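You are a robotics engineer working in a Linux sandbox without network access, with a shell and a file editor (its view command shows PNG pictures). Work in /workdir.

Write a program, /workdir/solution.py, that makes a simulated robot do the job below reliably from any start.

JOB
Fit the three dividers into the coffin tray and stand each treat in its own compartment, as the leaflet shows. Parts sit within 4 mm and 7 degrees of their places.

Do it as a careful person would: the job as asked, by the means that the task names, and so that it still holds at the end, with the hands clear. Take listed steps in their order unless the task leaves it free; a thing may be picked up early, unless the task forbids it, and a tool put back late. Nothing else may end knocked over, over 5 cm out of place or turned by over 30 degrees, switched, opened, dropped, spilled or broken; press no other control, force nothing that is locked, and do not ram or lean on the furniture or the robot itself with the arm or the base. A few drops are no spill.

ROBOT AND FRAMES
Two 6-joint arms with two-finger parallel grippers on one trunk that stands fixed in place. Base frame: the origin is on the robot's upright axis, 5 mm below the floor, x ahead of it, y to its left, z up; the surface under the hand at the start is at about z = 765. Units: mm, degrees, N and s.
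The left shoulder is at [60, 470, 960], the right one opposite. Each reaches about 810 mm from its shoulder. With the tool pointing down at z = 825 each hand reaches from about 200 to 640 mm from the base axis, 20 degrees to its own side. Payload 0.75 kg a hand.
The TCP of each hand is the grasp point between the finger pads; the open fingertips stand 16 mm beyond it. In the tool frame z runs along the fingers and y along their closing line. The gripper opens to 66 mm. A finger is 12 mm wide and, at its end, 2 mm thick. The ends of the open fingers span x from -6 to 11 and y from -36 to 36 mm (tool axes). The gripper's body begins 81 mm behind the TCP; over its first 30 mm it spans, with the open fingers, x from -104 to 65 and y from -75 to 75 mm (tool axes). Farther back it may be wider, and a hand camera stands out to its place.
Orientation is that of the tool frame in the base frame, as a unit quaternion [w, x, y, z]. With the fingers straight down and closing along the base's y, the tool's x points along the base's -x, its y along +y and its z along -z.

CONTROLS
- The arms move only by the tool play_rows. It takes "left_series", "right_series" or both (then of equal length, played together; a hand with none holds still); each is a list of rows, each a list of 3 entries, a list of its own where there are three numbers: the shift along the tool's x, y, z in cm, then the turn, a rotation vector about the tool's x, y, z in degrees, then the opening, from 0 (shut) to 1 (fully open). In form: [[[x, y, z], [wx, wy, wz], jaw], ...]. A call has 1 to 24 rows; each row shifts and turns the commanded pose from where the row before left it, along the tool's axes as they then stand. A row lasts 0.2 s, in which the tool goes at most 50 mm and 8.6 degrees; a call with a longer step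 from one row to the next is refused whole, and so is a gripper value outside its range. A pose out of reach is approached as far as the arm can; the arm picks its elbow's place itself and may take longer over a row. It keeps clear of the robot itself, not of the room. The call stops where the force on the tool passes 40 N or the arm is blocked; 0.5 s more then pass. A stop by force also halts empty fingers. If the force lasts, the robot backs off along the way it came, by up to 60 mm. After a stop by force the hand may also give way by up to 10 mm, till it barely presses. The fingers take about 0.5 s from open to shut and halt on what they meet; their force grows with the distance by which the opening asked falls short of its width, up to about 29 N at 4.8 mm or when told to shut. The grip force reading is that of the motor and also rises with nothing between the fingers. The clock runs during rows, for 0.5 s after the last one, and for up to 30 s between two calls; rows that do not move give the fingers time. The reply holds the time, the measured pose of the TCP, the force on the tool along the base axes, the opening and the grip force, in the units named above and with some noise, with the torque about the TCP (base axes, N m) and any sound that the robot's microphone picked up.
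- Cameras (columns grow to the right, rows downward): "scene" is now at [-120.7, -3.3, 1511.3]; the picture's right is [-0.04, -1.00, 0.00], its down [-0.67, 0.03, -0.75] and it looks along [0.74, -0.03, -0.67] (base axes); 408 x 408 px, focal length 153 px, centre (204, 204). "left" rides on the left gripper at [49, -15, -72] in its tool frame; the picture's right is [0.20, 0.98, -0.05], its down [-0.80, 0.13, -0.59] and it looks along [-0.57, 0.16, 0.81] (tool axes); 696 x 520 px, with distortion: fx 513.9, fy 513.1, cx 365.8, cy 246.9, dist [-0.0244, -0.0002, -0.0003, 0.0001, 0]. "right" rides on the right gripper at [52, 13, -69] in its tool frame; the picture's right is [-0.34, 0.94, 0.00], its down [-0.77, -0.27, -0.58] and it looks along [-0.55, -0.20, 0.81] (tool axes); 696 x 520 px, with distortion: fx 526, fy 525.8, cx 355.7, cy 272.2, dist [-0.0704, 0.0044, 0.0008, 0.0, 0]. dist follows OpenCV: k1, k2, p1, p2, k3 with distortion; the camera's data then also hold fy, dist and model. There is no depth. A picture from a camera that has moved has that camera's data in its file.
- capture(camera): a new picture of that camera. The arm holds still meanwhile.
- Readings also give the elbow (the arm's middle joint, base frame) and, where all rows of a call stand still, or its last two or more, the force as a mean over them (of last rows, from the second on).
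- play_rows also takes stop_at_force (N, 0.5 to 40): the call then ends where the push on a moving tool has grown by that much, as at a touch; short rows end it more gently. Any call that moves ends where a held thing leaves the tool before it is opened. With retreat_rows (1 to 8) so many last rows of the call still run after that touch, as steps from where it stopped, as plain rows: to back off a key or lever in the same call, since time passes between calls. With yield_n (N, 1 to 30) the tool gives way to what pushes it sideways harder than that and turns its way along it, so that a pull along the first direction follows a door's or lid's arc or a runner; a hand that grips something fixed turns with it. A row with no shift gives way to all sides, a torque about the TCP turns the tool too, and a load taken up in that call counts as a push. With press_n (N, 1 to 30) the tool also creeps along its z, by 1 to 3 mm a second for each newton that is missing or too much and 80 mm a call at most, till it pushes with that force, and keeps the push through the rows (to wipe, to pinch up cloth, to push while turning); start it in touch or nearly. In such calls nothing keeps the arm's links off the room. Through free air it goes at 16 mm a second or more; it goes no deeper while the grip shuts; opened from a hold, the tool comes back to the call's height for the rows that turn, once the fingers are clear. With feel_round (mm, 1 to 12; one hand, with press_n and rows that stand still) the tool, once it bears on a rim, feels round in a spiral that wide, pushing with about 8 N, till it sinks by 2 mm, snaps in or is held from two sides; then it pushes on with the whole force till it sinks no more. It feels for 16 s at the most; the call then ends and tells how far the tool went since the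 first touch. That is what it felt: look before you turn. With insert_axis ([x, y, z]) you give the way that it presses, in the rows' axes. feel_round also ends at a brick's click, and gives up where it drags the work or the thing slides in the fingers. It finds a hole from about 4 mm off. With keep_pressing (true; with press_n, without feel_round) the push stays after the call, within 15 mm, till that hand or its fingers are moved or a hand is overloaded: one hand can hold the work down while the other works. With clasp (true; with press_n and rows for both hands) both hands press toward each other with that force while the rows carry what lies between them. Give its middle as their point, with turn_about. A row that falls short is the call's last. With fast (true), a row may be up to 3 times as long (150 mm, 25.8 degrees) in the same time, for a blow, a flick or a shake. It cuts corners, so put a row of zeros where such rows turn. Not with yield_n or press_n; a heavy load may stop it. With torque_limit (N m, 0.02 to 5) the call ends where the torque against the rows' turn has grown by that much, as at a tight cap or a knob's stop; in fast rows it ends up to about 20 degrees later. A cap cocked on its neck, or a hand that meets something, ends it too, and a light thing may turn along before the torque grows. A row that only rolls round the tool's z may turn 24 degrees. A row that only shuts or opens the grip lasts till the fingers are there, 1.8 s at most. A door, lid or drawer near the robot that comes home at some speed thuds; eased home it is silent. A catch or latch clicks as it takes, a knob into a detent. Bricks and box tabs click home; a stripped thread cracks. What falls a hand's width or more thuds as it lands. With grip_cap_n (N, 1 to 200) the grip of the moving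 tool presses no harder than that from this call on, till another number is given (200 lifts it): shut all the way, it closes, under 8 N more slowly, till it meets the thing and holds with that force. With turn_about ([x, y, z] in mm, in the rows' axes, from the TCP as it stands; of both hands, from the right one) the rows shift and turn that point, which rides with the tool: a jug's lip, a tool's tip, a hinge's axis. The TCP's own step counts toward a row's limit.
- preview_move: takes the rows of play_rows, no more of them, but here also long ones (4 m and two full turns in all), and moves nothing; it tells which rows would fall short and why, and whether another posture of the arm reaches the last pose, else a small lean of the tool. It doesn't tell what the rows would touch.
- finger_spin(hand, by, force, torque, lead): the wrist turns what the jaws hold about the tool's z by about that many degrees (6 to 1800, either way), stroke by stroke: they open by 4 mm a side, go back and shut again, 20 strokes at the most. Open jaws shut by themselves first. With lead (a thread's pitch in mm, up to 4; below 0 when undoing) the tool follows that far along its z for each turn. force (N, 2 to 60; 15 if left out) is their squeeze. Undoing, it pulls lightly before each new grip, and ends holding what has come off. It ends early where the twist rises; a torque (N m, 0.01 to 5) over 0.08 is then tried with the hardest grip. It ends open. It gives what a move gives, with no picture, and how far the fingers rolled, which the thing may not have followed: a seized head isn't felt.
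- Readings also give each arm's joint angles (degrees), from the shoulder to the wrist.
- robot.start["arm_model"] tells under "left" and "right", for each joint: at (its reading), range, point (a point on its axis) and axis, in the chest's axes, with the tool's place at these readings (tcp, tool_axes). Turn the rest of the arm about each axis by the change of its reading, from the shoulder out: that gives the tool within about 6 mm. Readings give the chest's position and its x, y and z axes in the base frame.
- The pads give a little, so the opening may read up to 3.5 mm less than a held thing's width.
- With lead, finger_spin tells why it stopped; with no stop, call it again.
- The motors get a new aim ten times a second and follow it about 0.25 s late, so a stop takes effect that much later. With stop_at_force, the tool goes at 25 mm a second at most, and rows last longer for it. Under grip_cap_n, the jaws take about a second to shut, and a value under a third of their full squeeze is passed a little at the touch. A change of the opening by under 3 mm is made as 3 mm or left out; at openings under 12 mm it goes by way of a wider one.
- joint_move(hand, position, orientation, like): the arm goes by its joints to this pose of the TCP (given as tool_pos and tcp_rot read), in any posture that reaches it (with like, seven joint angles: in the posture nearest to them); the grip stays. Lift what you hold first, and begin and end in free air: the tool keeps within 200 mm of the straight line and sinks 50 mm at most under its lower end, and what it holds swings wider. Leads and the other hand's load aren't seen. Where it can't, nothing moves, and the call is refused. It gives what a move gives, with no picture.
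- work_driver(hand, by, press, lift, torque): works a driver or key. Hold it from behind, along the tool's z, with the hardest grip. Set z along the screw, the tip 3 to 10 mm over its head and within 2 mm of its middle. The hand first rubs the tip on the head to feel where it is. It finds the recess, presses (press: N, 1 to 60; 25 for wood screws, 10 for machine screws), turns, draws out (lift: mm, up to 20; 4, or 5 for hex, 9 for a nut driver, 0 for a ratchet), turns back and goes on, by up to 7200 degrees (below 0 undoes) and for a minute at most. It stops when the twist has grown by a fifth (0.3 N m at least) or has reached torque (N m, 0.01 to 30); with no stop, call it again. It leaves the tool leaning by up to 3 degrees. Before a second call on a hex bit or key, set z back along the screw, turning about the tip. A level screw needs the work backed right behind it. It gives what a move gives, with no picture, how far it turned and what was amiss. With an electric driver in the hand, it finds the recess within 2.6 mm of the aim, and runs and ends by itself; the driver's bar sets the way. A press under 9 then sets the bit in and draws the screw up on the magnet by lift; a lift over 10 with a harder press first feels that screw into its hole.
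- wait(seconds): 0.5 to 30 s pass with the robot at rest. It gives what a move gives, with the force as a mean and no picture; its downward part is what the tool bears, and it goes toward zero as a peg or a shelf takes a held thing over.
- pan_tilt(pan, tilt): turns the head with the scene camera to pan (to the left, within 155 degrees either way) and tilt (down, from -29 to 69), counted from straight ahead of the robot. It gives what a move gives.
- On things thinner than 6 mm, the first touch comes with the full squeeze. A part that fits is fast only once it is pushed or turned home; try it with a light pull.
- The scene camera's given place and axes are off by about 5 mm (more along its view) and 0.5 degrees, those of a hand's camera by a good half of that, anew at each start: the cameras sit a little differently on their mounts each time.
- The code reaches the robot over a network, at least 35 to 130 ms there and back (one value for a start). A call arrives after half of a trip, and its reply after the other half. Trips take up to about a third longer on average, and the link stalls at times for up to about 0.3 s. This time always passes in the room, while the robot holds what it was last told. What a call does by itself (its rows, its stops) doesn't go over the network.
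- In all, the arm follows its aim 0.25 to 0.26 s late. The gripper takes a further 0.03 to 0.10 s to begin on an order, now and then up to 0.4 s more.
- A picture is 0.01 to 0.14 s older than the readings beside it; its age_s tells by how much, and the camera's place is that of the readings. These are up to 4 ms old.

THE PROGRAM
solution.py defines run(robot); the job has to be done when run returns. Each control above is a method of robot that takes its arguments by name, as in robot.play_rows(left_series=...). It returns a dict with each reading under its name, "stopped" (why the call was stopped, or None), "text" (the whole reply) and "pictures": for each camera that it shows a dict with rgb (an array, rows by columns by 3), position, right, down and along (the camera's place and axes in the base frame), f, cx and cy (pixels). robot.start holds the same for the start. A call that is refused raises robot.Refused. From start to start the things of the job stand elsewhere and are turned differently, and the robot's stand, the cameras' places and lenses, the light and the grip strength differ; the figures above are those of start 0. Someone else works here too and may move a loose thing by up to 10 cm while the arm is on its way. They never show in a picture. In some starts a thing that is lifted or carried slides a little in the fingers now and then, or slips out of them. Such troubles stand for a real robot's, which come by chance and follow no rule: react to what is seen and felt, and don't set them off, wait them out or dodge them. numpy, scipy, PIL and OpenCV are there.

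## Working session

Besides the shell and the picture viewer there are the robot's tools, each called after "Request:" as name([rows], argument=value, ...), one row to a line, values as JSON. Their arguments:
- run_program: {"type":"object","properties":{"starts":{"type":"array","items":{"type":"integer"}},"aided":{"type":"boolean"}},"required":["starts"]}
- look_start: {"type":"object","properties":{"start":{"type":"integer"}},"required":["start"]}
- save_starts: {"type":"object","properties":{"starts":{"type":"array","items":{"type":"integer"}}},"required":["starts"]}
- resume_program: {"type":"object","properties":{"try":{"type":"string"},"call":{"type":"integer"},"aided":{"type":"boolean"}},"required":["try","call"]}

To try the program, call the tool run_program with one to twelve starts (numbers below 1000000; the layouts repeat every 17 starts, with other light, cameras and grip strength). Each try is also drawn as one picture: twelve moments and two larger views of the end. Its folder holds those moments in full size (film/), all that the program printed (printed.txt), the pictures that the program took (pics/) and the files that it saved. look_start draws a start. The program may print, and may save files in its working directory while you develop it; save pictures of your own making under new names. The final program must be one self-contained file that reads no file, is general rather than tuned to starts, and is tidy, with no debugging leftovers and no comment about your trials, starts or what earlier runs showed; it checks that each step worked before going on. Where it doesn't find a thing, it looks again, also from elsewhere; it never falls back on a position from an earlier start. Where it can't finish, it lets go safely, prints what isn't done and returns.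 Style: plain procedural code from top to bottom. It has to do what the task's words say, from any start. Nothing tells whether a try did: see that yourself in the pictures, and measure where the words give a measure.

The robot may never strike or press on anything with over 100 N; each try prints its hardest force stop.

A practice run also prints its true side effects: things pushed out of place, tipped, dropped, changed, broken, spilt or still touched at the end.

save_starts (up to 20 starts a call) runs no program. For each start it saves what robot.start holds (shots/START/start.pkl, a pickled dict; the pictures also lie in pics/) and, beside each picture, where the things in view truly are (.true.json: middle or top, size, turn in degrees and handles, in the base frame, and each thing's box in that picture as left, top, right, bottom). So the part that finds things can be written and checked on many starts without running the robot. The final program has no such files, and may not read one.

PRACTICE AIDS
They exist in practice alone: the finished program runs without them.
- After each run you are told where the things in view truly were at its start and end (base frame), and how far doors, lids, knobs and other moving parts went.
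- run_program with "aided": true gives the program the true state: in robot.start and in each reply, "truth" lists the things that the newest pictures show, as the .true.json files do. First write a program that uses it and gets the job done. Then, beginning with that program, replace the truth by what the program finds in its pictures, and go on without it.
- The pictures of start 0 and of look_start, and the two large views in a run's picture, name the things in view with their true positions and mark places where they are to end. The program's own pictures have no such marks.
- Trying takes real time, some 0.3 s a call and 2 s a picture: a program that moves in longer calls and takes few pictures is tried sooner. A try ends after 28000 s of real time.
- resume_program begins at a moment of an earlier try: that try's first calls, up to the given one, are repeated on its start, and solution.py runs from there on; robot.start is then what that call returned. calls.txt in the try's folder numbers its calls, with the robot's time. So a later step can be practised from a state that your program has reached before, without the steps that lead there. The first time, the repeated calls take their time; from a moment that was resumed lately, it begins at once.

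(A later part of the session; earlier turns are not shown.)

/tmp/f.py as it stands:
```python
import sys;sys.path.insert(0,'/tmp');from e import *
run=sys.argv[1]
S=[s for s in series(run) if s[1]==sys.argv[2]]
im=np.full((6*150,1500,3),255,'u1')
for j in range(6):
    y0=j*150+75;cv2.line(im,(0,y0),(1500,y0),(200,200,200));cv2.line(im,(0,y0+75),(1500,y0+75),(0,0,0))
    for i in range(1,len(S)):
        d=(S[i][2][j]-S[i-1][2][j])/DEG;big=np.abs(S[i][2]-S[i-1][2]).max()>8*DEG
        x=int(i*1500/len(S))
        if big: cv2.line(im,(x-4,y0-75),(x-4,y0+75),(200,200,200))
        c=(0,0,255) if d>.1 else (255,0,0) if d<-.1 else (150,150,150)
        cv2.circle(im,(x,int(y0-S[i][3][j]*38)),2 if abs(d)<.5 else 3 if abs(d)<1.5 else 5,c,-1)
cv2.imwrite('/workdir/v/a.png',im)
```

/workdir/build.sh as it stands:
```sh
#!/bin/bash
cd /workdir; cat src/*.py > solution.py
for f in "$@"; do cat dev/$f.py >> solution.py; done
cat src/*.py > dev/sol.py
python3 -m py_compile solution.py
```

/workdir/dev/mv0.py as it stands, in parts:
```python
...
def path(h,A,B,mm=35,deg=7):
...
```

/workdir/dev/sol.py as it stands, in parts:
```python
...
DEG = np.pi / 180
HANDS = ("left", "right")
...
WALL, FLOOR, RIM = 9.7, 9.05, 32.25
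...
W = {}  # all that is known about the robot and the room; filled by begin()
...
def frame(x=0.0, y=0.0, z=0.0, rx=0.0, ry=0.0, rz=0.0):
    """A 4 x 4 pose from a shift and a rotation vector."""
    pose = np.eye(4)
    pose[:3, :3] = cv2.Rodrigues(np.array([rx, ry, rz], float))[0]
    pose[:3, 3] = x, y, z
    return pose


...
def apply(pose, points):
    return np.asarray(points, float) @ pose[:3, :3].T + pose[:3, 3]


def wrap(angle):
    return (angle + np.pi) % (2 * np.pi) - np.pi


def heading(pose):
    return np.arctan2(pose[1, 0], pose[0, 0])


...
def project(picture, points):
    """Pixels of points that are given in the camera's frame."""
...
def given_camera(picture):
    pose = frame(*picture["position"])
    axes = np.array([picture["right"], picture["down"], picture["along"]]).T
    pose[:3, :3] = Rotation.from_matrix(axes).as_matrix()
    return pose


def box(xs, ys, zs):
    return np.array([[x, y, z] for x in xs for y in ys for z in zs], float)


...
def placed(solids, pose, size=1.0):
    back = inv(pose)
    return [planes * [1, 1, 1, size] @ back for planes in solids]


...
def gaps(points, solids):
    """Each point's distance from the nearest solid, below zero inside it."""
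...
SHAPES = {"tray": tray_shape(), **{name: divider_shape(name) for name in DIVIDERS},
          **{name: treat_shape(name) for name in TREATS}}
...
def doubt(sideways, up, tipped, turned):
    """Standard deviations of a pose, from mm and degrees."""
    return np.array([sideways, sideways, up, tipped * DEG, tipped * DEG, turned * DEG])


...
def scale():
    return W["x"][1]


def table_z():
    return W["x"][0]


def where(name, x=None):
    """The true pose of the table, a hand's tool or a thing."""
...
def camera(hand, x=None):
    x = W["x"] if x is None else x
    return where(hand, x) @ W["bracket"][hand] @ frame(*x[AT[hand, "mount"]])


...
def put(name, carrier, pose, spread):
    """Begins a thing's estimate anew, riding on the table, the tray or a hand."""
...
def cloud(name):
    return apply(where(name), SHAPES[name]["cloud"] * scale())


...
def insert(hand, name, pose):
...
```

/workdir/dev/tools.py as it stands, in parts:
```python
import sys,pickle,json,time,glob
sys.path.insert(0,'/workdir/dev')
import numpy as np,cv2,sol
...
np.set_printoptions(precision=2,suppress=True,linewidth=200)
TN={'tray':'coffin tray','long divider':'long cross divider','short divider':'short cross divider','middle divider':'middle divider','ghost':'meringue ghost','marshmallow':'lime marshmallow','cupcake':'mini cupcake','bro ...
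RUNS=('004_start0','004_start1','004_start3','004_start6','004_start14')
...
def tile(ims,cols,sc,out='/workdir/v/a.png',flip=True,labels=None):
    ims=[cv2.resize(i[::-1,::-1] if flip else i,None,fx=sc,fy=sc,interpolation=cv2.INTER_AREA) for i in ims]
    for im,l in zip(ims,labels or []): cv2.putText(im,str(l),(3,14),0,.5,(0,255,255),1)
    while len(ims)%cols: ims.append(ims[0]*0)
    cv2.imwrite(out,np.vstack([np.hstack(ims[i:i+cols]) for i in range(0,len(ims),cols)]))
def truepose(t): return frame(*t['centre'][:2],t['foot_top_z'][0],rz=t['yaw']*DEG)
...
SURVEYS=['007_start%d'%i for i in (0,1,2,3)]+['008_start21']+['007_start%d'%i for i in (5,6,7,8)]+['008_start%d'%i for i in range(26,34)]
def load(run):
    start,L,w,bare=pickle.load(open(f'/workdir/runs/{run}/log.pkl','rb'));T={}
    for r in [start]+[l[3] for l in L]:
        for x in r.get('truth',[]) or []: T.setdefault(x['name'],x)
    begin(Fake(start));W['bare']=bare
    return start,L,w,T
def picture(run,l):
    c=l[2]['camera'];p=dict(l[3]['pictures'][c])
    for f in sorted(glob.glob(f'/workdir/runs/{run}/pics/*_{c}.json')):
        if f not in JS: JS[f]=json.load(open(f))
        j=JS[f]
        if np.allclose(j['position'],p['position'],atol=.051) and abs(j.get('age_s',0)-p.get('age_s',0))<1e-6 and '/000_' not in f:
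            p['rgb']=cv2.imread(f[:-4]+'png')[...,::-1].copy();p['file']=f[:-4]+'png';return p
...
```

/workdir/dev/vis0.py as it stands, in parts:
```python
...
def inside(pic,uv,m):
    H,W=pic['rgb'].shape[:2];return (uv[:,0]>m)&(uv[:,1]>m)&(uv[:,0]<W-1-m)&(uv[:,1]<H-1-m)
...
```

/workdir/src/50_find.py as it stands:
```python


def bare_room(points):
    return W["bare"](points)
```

View /workdir/v/a.png

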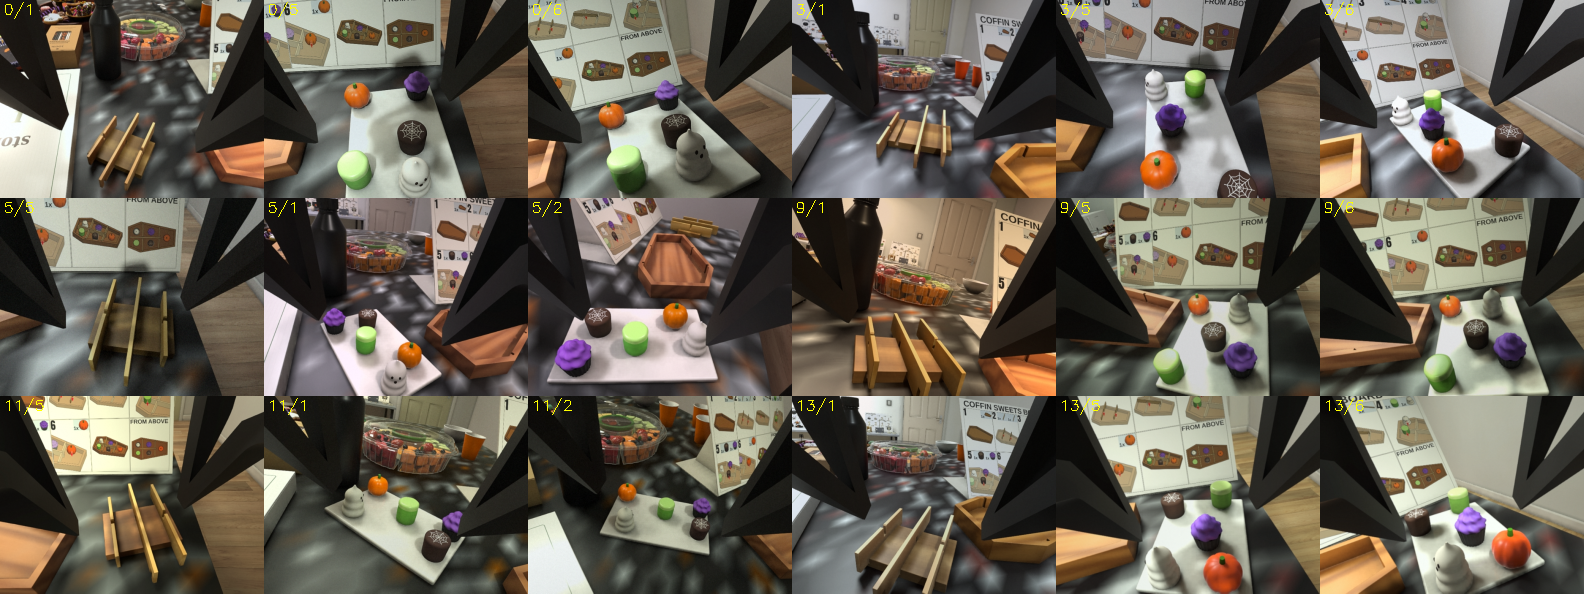

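```bash
cd /workdir && cat > src/50_map.py <<'E'


# ---------------------------------------------------------------- the rough map

MAP_STEP = 4.0
MAP = np.stack(np.meshgrid(np.arange(190, 850, MAP_STEP), np.arange(-720, 720, MAP_STEP), indexing="ij"), -1)


def tints(rgb, blur):
    """Logarithms, for each pixel, of red and blue against green without the cast, and of light."""
    image = cv2.GaussianBlur(np.log(np.asarray(rgb, "f4") + 12), (0, 0), blur)
    chroma = image[..., ::2] - image[..., 1:2]
    samples = chroma[::4, ::4].reshape(-1, 2)
    cast = np.median(samples, 0)
    for _ in range(15):
        cast = np.average(samples, 0, np.exp(-((samples - cast) ** 2).sum(1) / 0.01) + 1e-12)
    return np.dstack([chroma - cast, image.mean(2)]).astype("f4")


def top_view(picture, z):
    points = np.dstack([MAP, np.full(MAP.shape[:2], z)])
    uv = project(picture, apply(inv(given_camera(picture)), points)).astype("f4")
    rgb = cv2.remap(np.asarray(picture["rgb"], "u1"), uv, None, cv2.INTER_LINEAR, borderMode=cv2.BORDER_REPLICATE)
    return tints(rgb, 0.7)


def standing_out(image, inside, around):
    """For each place, the image's mean over one pattern less its mean over another."""
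    return cv2.filter2D(image, -1, (inside / inside.sum() - around / around.sum()).astype("f4"))


def peaks(score, count, spacing):
    """Rows and columns of the map's best places."""
    score, found = score.copy(), []
    for _ in range(count):
        found.append(np.unravel_index(score.argmax(), score.shape))
        score[norm(MAP - MAP[found[-1]], axis=2) < spacing] = -np.inf
    return found


def offsets():
    return box(np.arange(-45, 46) * MAP_STEP, np.arange(-45, 46) * MAP_STEP, (1,))


def warmth(top):
    return np.clip(top[..., 0] - top[..., 1], 0, 0.6)


def tray_hints(picture):
    """Poses at which the scene picture shows a patch of wood in the tray's shape."""
    wood, scores = warmth(top_view(picture, table_z() + RIM / 2)), []
    turns = np.arange(0, 360, 5) * DEG
    for turn in turns:
        gap = gaps(apply(frame(rz=-turn), offsets()), SHAPES["tray"]["solids"][:1]).reshape(91, 91)
        scores.append(standing_out(wood, gap < 4, (gap > 8) & (gap < 36)))
    best = np.argmax(scores, 0)
    return [frame(*MAP[at], table_z(), rz=turns[best[at]]) for at in peaks(np.max(scores, 0), 3, 150)]


def note_map(picture):
    """Keeps where the cloth is bare, and where the holder and the slab seem to be."""
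    top = top_view(picture, table_z() + 5)
    places = np.c_[MAP.reshape(-1, 2), np.full(MAP[..., 0].size, table_z() + 3)]
    tray = gaps(places, placed(SHAPES["tray"]["solids"], where("tray"), scale())).reshape(MAP.shape[:2])
    wood = warmth(top) * (tray > 22)
    light = top[..., 2] - np.median(top[..., 2][(tray > 25) & (tray < 70) & (MAP[..., 0] < where("tray")[0, 3])])
    white = np.clip(light, 0, 0.9) * (tray > 22)
    bare = cv2.medianBlur(((wood < 0.2) & (white < 0.75)).astype("u1"), 7) * (MAP[..., 0] > 222)
    W["bare"] = cv2.distanceTransform(bare, cv2.DIST_L2, 5) * MAP_STEP
    far = norm(offsets(), axis=1).reshape(91, 91)
    remote = np.maximum(np.min([norm(MAP - W["shoulder"][hand][:2], axis=2) for hand in HANDS], 0) - 560, 0) / 400
    holder = standing_out(wood, far < 55, (far > 85) & (far < 125)) - remote
    slab = standing_out(white, far < 70, (far > 110) & (far < 150)) - remote
    W["hints"] = [MAP[at] for pair in zip(peaks(holder, 3, 150), peaks(slab, 3, 150)) for at in pair]


def bare_room(points):
    """How far the bare cloth reaches round each point."""
    rows, columns = np.rint((points[:, :2] - MAP[0, 0]) / MAP_STEP).astype(int).T
    return W["bare"][rows.clip(0, MAP.shape[0] - 1), columns.clip(0, MAP.shape[1] - 1)]
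E
rm src/50_find.py; ./build.sh; cat > /tmp/o3.py <<'E'
import sys;sys.path.insert(0,'/workdir/dev')
from tools import *
ims=[]
for i,run in enumerate(SURVEYS):
    start,L,w,T=load(run);l=[l for l in L if l[1]=='capture'][0];p=picture(run,l)
    t0=time.time();h=tray_hints(p);tt=truepose(T['coffin tray'])
    e=h[0][:2,3]-tt[:2,3]
    W['x'][:2]=tt[2,3],T['coffin tray']['size'][0]/269;put('tray','table',tt,doubt(1,1,1,1));note_map(p)
    print(i,e,round(wrap(heading(h[0])-heading(tt))/DEG),W['hints'][0]-T['divider holder']['centre'][:2],W['hints'][1]-T['white serving slab']['centre'][:2],round(time.time()-t0,1))
    uv=project(p,apply(inv(given_camera(p)),np.dstack([MAP,MAP[...,0]*0+tt[2,3]]))).astype('f4')
    im=cv2.remap(p['rgb'][...,::-1].copy(),uv,None,cv2.INTER_CUBIC);im[(W['bare']>18)&(W['bare']<23)]=(0,255,0)
    for k,q in enumerate(W['hints']): cv2.putText(im,str(k),tuple(int(v) for v in ((q-MAP[0,0])/4)[::-1]),0,.4,(0,0,255),1)
    ims.append(im)
tile(ims,4,1.1,labels=range(17))
E
python3 /tmp/o3.py
```

```text
0 [ 13. -16.] -1 [10. -2.] [ 17. -15.] 0.5
1 [6. 2.] 4 [11. 12.] [-47.  26.] 0.5
2 [ 19. -11.] 164 [11. -2.] [-24. -17.] 0.5
3 [10.  2.] 0 [-363. -111.] [11.  9.] 0.5
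4 [26. -8.] 168 [0. 0.] [-10.   6.] 0.5
5 [ 14. -10.] 2 [32. -7.] [21. -3.] 0.5
6 [-28.   5.] -166 [-349.   33.] [-1. 13.] 0.5
7 [-20. -13.] -166 [2. 5.] [14. -5.] 0.5
8 [ 7. -5.] 2 [18.  6.] [20.  5.] 0.5
9 [-11.  -7.] -1 [-318.  554.] [-15.  -2.] 0.5
10 [ 23. -13.] 167 [ 8. -4.] [-2. -4.] 0.5
11 [18.  6.] -1 [37.  5.] [36. 25.] 0.5
12 [ 11. -24.] 167 [-4. -2.] [ 10. -10.] 0.6
13 [ -2. -29.] -161 [4. 9.] [ 26. 805.] 0.5
14 [-296.   12.] 176 [18.  2.] [16. -2.] 0.5
15 [ 26. -11.] 162 [-205.   36.] [5. 2.] 0.5
16 [ -1. -11.] -1 [4. 5.] [20. -8.] 0.6
```

View /workdir/v/a.png

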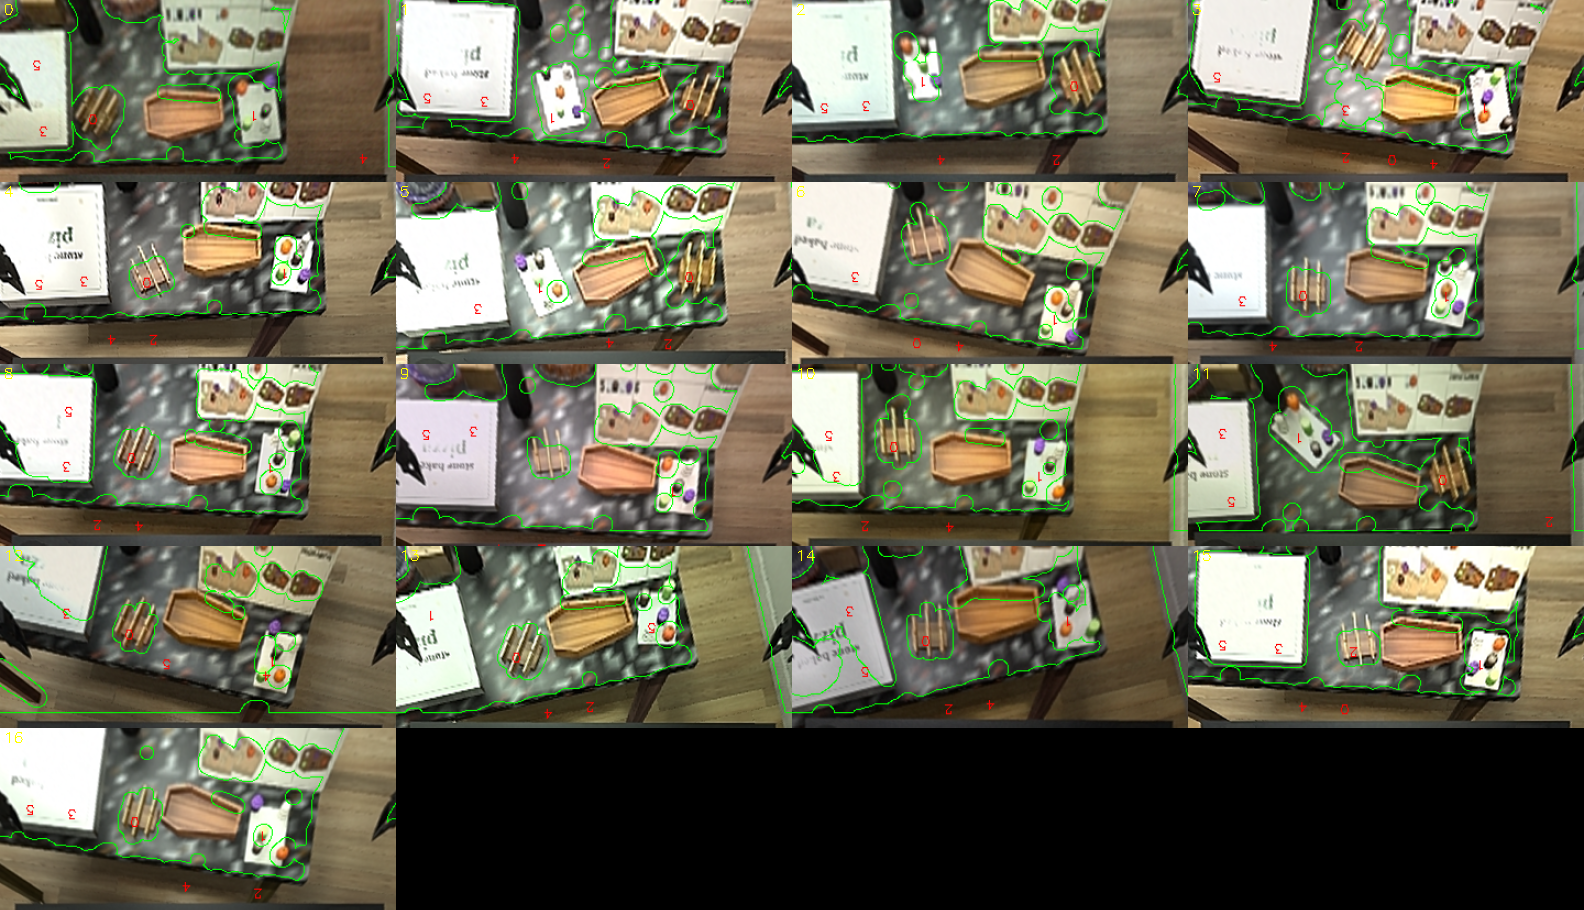

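```bash
cd /workdir && cat > src/50_map.py <<'E'


# ---------------------------------------------------------------- the rough map

MAP_STEP = 4.0
MAP = np.stack(np.meshgrid(np.arange(150, 850, MAP_STEP), np.arange(-720, 720, MAP_STEP), indexing="ij"), -1)


def tints(rgb, blur):
    """For each pixel, the logarithms of red against green, of blue against green and of light."""
    image = cv2.GaussianBlur(np.log(np.asarray(rgb, "f4") + 12), (0, 0), blur)
    return np.dstack([image[..., ::2] - image[..., 1:2], image.mean(2)])


def top_view(picture):
    """Maps of the warmth and the light of the table top, from a picture of the scene camera."""
    points = np.dstack([MAP, np.full(MAP.shape[:2], table_z() + 15)])
    uv = project(picture, apply(inv(given_camera(picture)), points)).astype("f4")
    top = cv2.remap(tints(picture["rgb"], 0.5), uv, None, cv2.INTER_LINEAR, borderMode=cv2.BORDER_REPLICATE)
    return top[..., 0] - top[..., 1], top[..., 2]


def patches(image, half_length, half_width):
    """The three places within reach where an oblong of this size stands out best on all sides."""
    score = np.full(image.shape, -np.inf)
    steps = np.arange(-48, 49) * MAP_STEP
    for turn in np.arange(0, 180, 10) * DEG:
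        u, v, _ = apply(frame(rz=turn), box(steps, steps, (0,))).T.reshape(3, len(steps), -1)
        ends, flanks = np.abs(u) - half_length, np.abs(v) - half_width
        areas = [(ends < 0) & (flanks < 0)]
        areas += [(np.abs(ends - 30) < 15) & (flanks < 10) & (side * u > 0) for side in (-1, 1)]
        areas += [(np.abs(flanks - 30) < 15) & (ends < 10) & (side * v > 0) for side in (-1, 1)]
        inside, *sides = [cv2.filter2D(image, -1, area / area.sum()) for area in areas]
        score = np.maximum(score, inside - (np.max(sides, 0) + np.mean(sides, 0)) / 2)
    reach = np.min([norm(MAP - W["shoulder"][hand][:2], axis=2) for hand in HANDS], 0)
    score[(reach > 720) | (MAP[..., 0] < 250)] = -np.inf
    found = []
    for _ in range(3):
        found.append(MAP.reshape(-1, 2)[score.argmax()])
        DBG.append(round(score.max(),2))
        score[norm(MAP - found[-1], axis=2) < 150] = -np.inf
    return found
DBG=[]

def room_behind_edge(warmth):
    """A map of how far each place lies behind the table's near edge, where cloth meets floor."""
    near = np.abs(MAP[..., 1] - where("tray")[1, 3]) < 300
    edges = []
    for turn in np.arange(-30, 31, 1.5) * DEG:
        inward = np.array([np.cos(turn), np.sin(turn)])
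        depth = MAP[near] @ inward
        for edge in (cloud("tray")[:, :2] @ inward).min() - np.arange(40, 260, MAP_STEP):
            floor, cloth = (warmth[near][np.abs(depth - edge - offset) < 12] for offset in (-12, 12))
            edges.append(((floor.sum() - len(floor) * cloth.sum() / (len(cloth) + 1)), edge, turn))
    _, edge, turn = max(edges)
    DBG.append((round(_),))
    return MAP @ [np.cos(turn), np.sin(turn)] - edge


def note_map(picture):
    """Keeps where the holder and the slab seem to be, and how far the bare cloth reaches."""
    warmth, light = top_view(picture)
    places = np.c_[MAP.reshape(-1, 2), np.full(warmth.size, table_z() + 3)]
    tray = gaps(places, placed(SHAPES["tray"]["solids"], where("tray"), scale())).reshape(warmth.shape)
    behind = room_behind_edge(warmth)
    rest = (tray > 18) & (behind > 0)
    wood, white = (np.clip(image - np.median(image[rest & (tray < 70)]), 0, most) * rest
                   for image, most in ((warmth, 0.6), (light, 0.9)))
    holders, slabs = patches(wood, 55, 50), patches(white, 95, 62)
    W["hints"] = [spot for pair in zip(holders, slabs) for spot in pair]
    from_slab = norm(MAP - slabs[0], axis=2)
    slab = (cv2.medianBlur(white, 5) > 0.7 * np.percentile(white[from_slab < 60], 70)) & (from_slab < 150)
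    bare = ~slab & (norm(MAP - holders[0], axis=2) > 75) & (behind > 10)
    W["bare"] = cv2.distanceTransform(bare.astype("u1"), cv2.DIST_L2, 5) * MAP_STEP


def bare_room(points):
    rows, columns = np.rint((points[:, :2] - MAP[0, 0]) / MAP_STEP).astype(int).T
    return W["bare"][rows.clip(0, MAP.shape[0] - 1), columns.clip(0, MAP.shape[1] - 1)]
E
./build.sh; cat > /tmp/o3.py <<'E'
import sys;sys.path.insert(0,'/workdir/dev')
from tools import *
ims=[]
for i,run in enumerate(SURVEYS):
    start,L,w,T=load(run);l=[l for l in L if l[1]=='capture'][0];p=picture(run,l);DBG.clear()
    t0=time.time();h=patches(top_view(p)[0],130,68);tt=truepose(T['coffin tray'])
    e=h[0]-tt[:2,3]
    W['x'][:2]=tt[2,3],T['coffin tray']['size'][0]/269;put('tray','table',tt,doubt(1,1,1,1));note_map(p)
    print(i,e,W['hints'][0]-T['divider holder']['centre'][:2],W['hints'][1]-T['white serving slab']['centre'][:2],round(time.time()-t0,1),*DBG)
    uv=project(p,apply(inv(given_camera(p)),np.dstack([MAP,MAP[...,0]*0+tt[2,3]]))).astype('f4')
    im=cv2.remap(p['rgb'][...,::-1].copy(),uv,None,cv2.INTER_CUBIC);im[(W['bare']>18)&(W['bare']<23)]=(0,255,0)
    for k,q in enumerate(W['hints']): cv2.putText(im,str(k),tuple(int(v) for v in ((q-MAP[0,0])/4)[::-1]),0,.4,(0,0,255),1)
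    ims.append(im)
tile(ims,5,.85,labels=range(17))
E
python3 /tmp/o3.py
```

```text
0 [ 17. -12.] [  6. -10.] [  5. -11.] 1.2 0.51 0.28 0.17 (326,) 0.37 0.19 0.16 0.59 0.4 0.32
1 [6. 6.] [-1.  4.] [-7.  6.] 1.2 0.61 0.28 0.21 (259,) 0.42 0.23 0.19 0.45 0.23 0.22
2 [-1. -3.] [ 3. -2.] [-12.  -9.] 1.2 0.43 0.27 0.18 (201,) 0.3 0.17 0.15 0.41 0.2 0.18
3 [10.  2.] [13. 13.] [ 7. 13.] 1.2 0.75 0.26 0.26 (327,) 0.35 0.21 0.18 0.32 0.16 0.14
4 [10. -4.] [-4.  0.] [-2.  2.] 1.2 0.54 0.17 0.17 (229,) 0.29 0.16 0.12 0.45 0.25 0.24
5 [ 22. -14.] [ 28. -11.] [ 13. -11.] 1.2 0.45 0.29 0.14 (228,) 0.36 0.25 0.18 0.26 0.17 0.16
6 [-8.  5.] [-9. 17.] [-1. 13.] 1.3 0.38 0.19 0.18 (221,) 0.22 0.21 0.19 0.48 0.2 0.18
7 [-4. -9.] [-6. -3.] [ 2. -1.] 1.3 0.47 0.18 0.16 (250,) 0.32 0.17 0.15 0.39 0.26 0.2
8 [11. -1.] [14. -2.] [12.  9.] 1.3 0.56 0.26 0.26 (329,) 0.38 0.22 0.19 0.37 0.2 0.19
9 [-3. -3.] [266. 246.] [-23.  -2.] 1.2 0.42 0.17 0.13 (279,) 0.24 0.19 0.18 0.31 0.16 0.15
10 [11. -9.] [ 8. -8.] [-6.  0.] 1.3 0.56 0.26 0.23 (347,) 0.32 0.21 0.15 0.5 0.33 0.27
11 [22. 10.] [25.  5.] [16.  9.] 1.2 0.43 0.28 0.15 (43,) 0.37 0.21 0.21 0.5 0.39 0.24
12 [ -1. -16.] [  0. -10.] [-14.  -2.] 1.2 0.65 0.3 0.19 (231,) 0.38 0.21 0.17 0.48 0.21 0.18
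13 [ 14. -13.] [4. 1.] [ 14. 801.] 1.2 0.49 0.21 0.19 (296,) 0.28 0.18 0.13 0.36 0.31 0.27
14 [24. -4.] [10. -2.] [8. 2.] 1.2 0.56 0.27 0.21 (341,) 0.3 0.17 0.15 0.48 0.25 0.23
15 [ 10. -11.] [ 235. -504.] [-3.  6.] 1.2 0.45 0.22 0.21 (262,) 0.32 0.26 0.24 0.56 0.25 0.24
16 [  3. -15.] [ 0. -3.] [ 4. -4.] 1.2 0.36 0.18 0.18 (265,) 0.33 0.2 0.18 0.47 0.18 0.16
```

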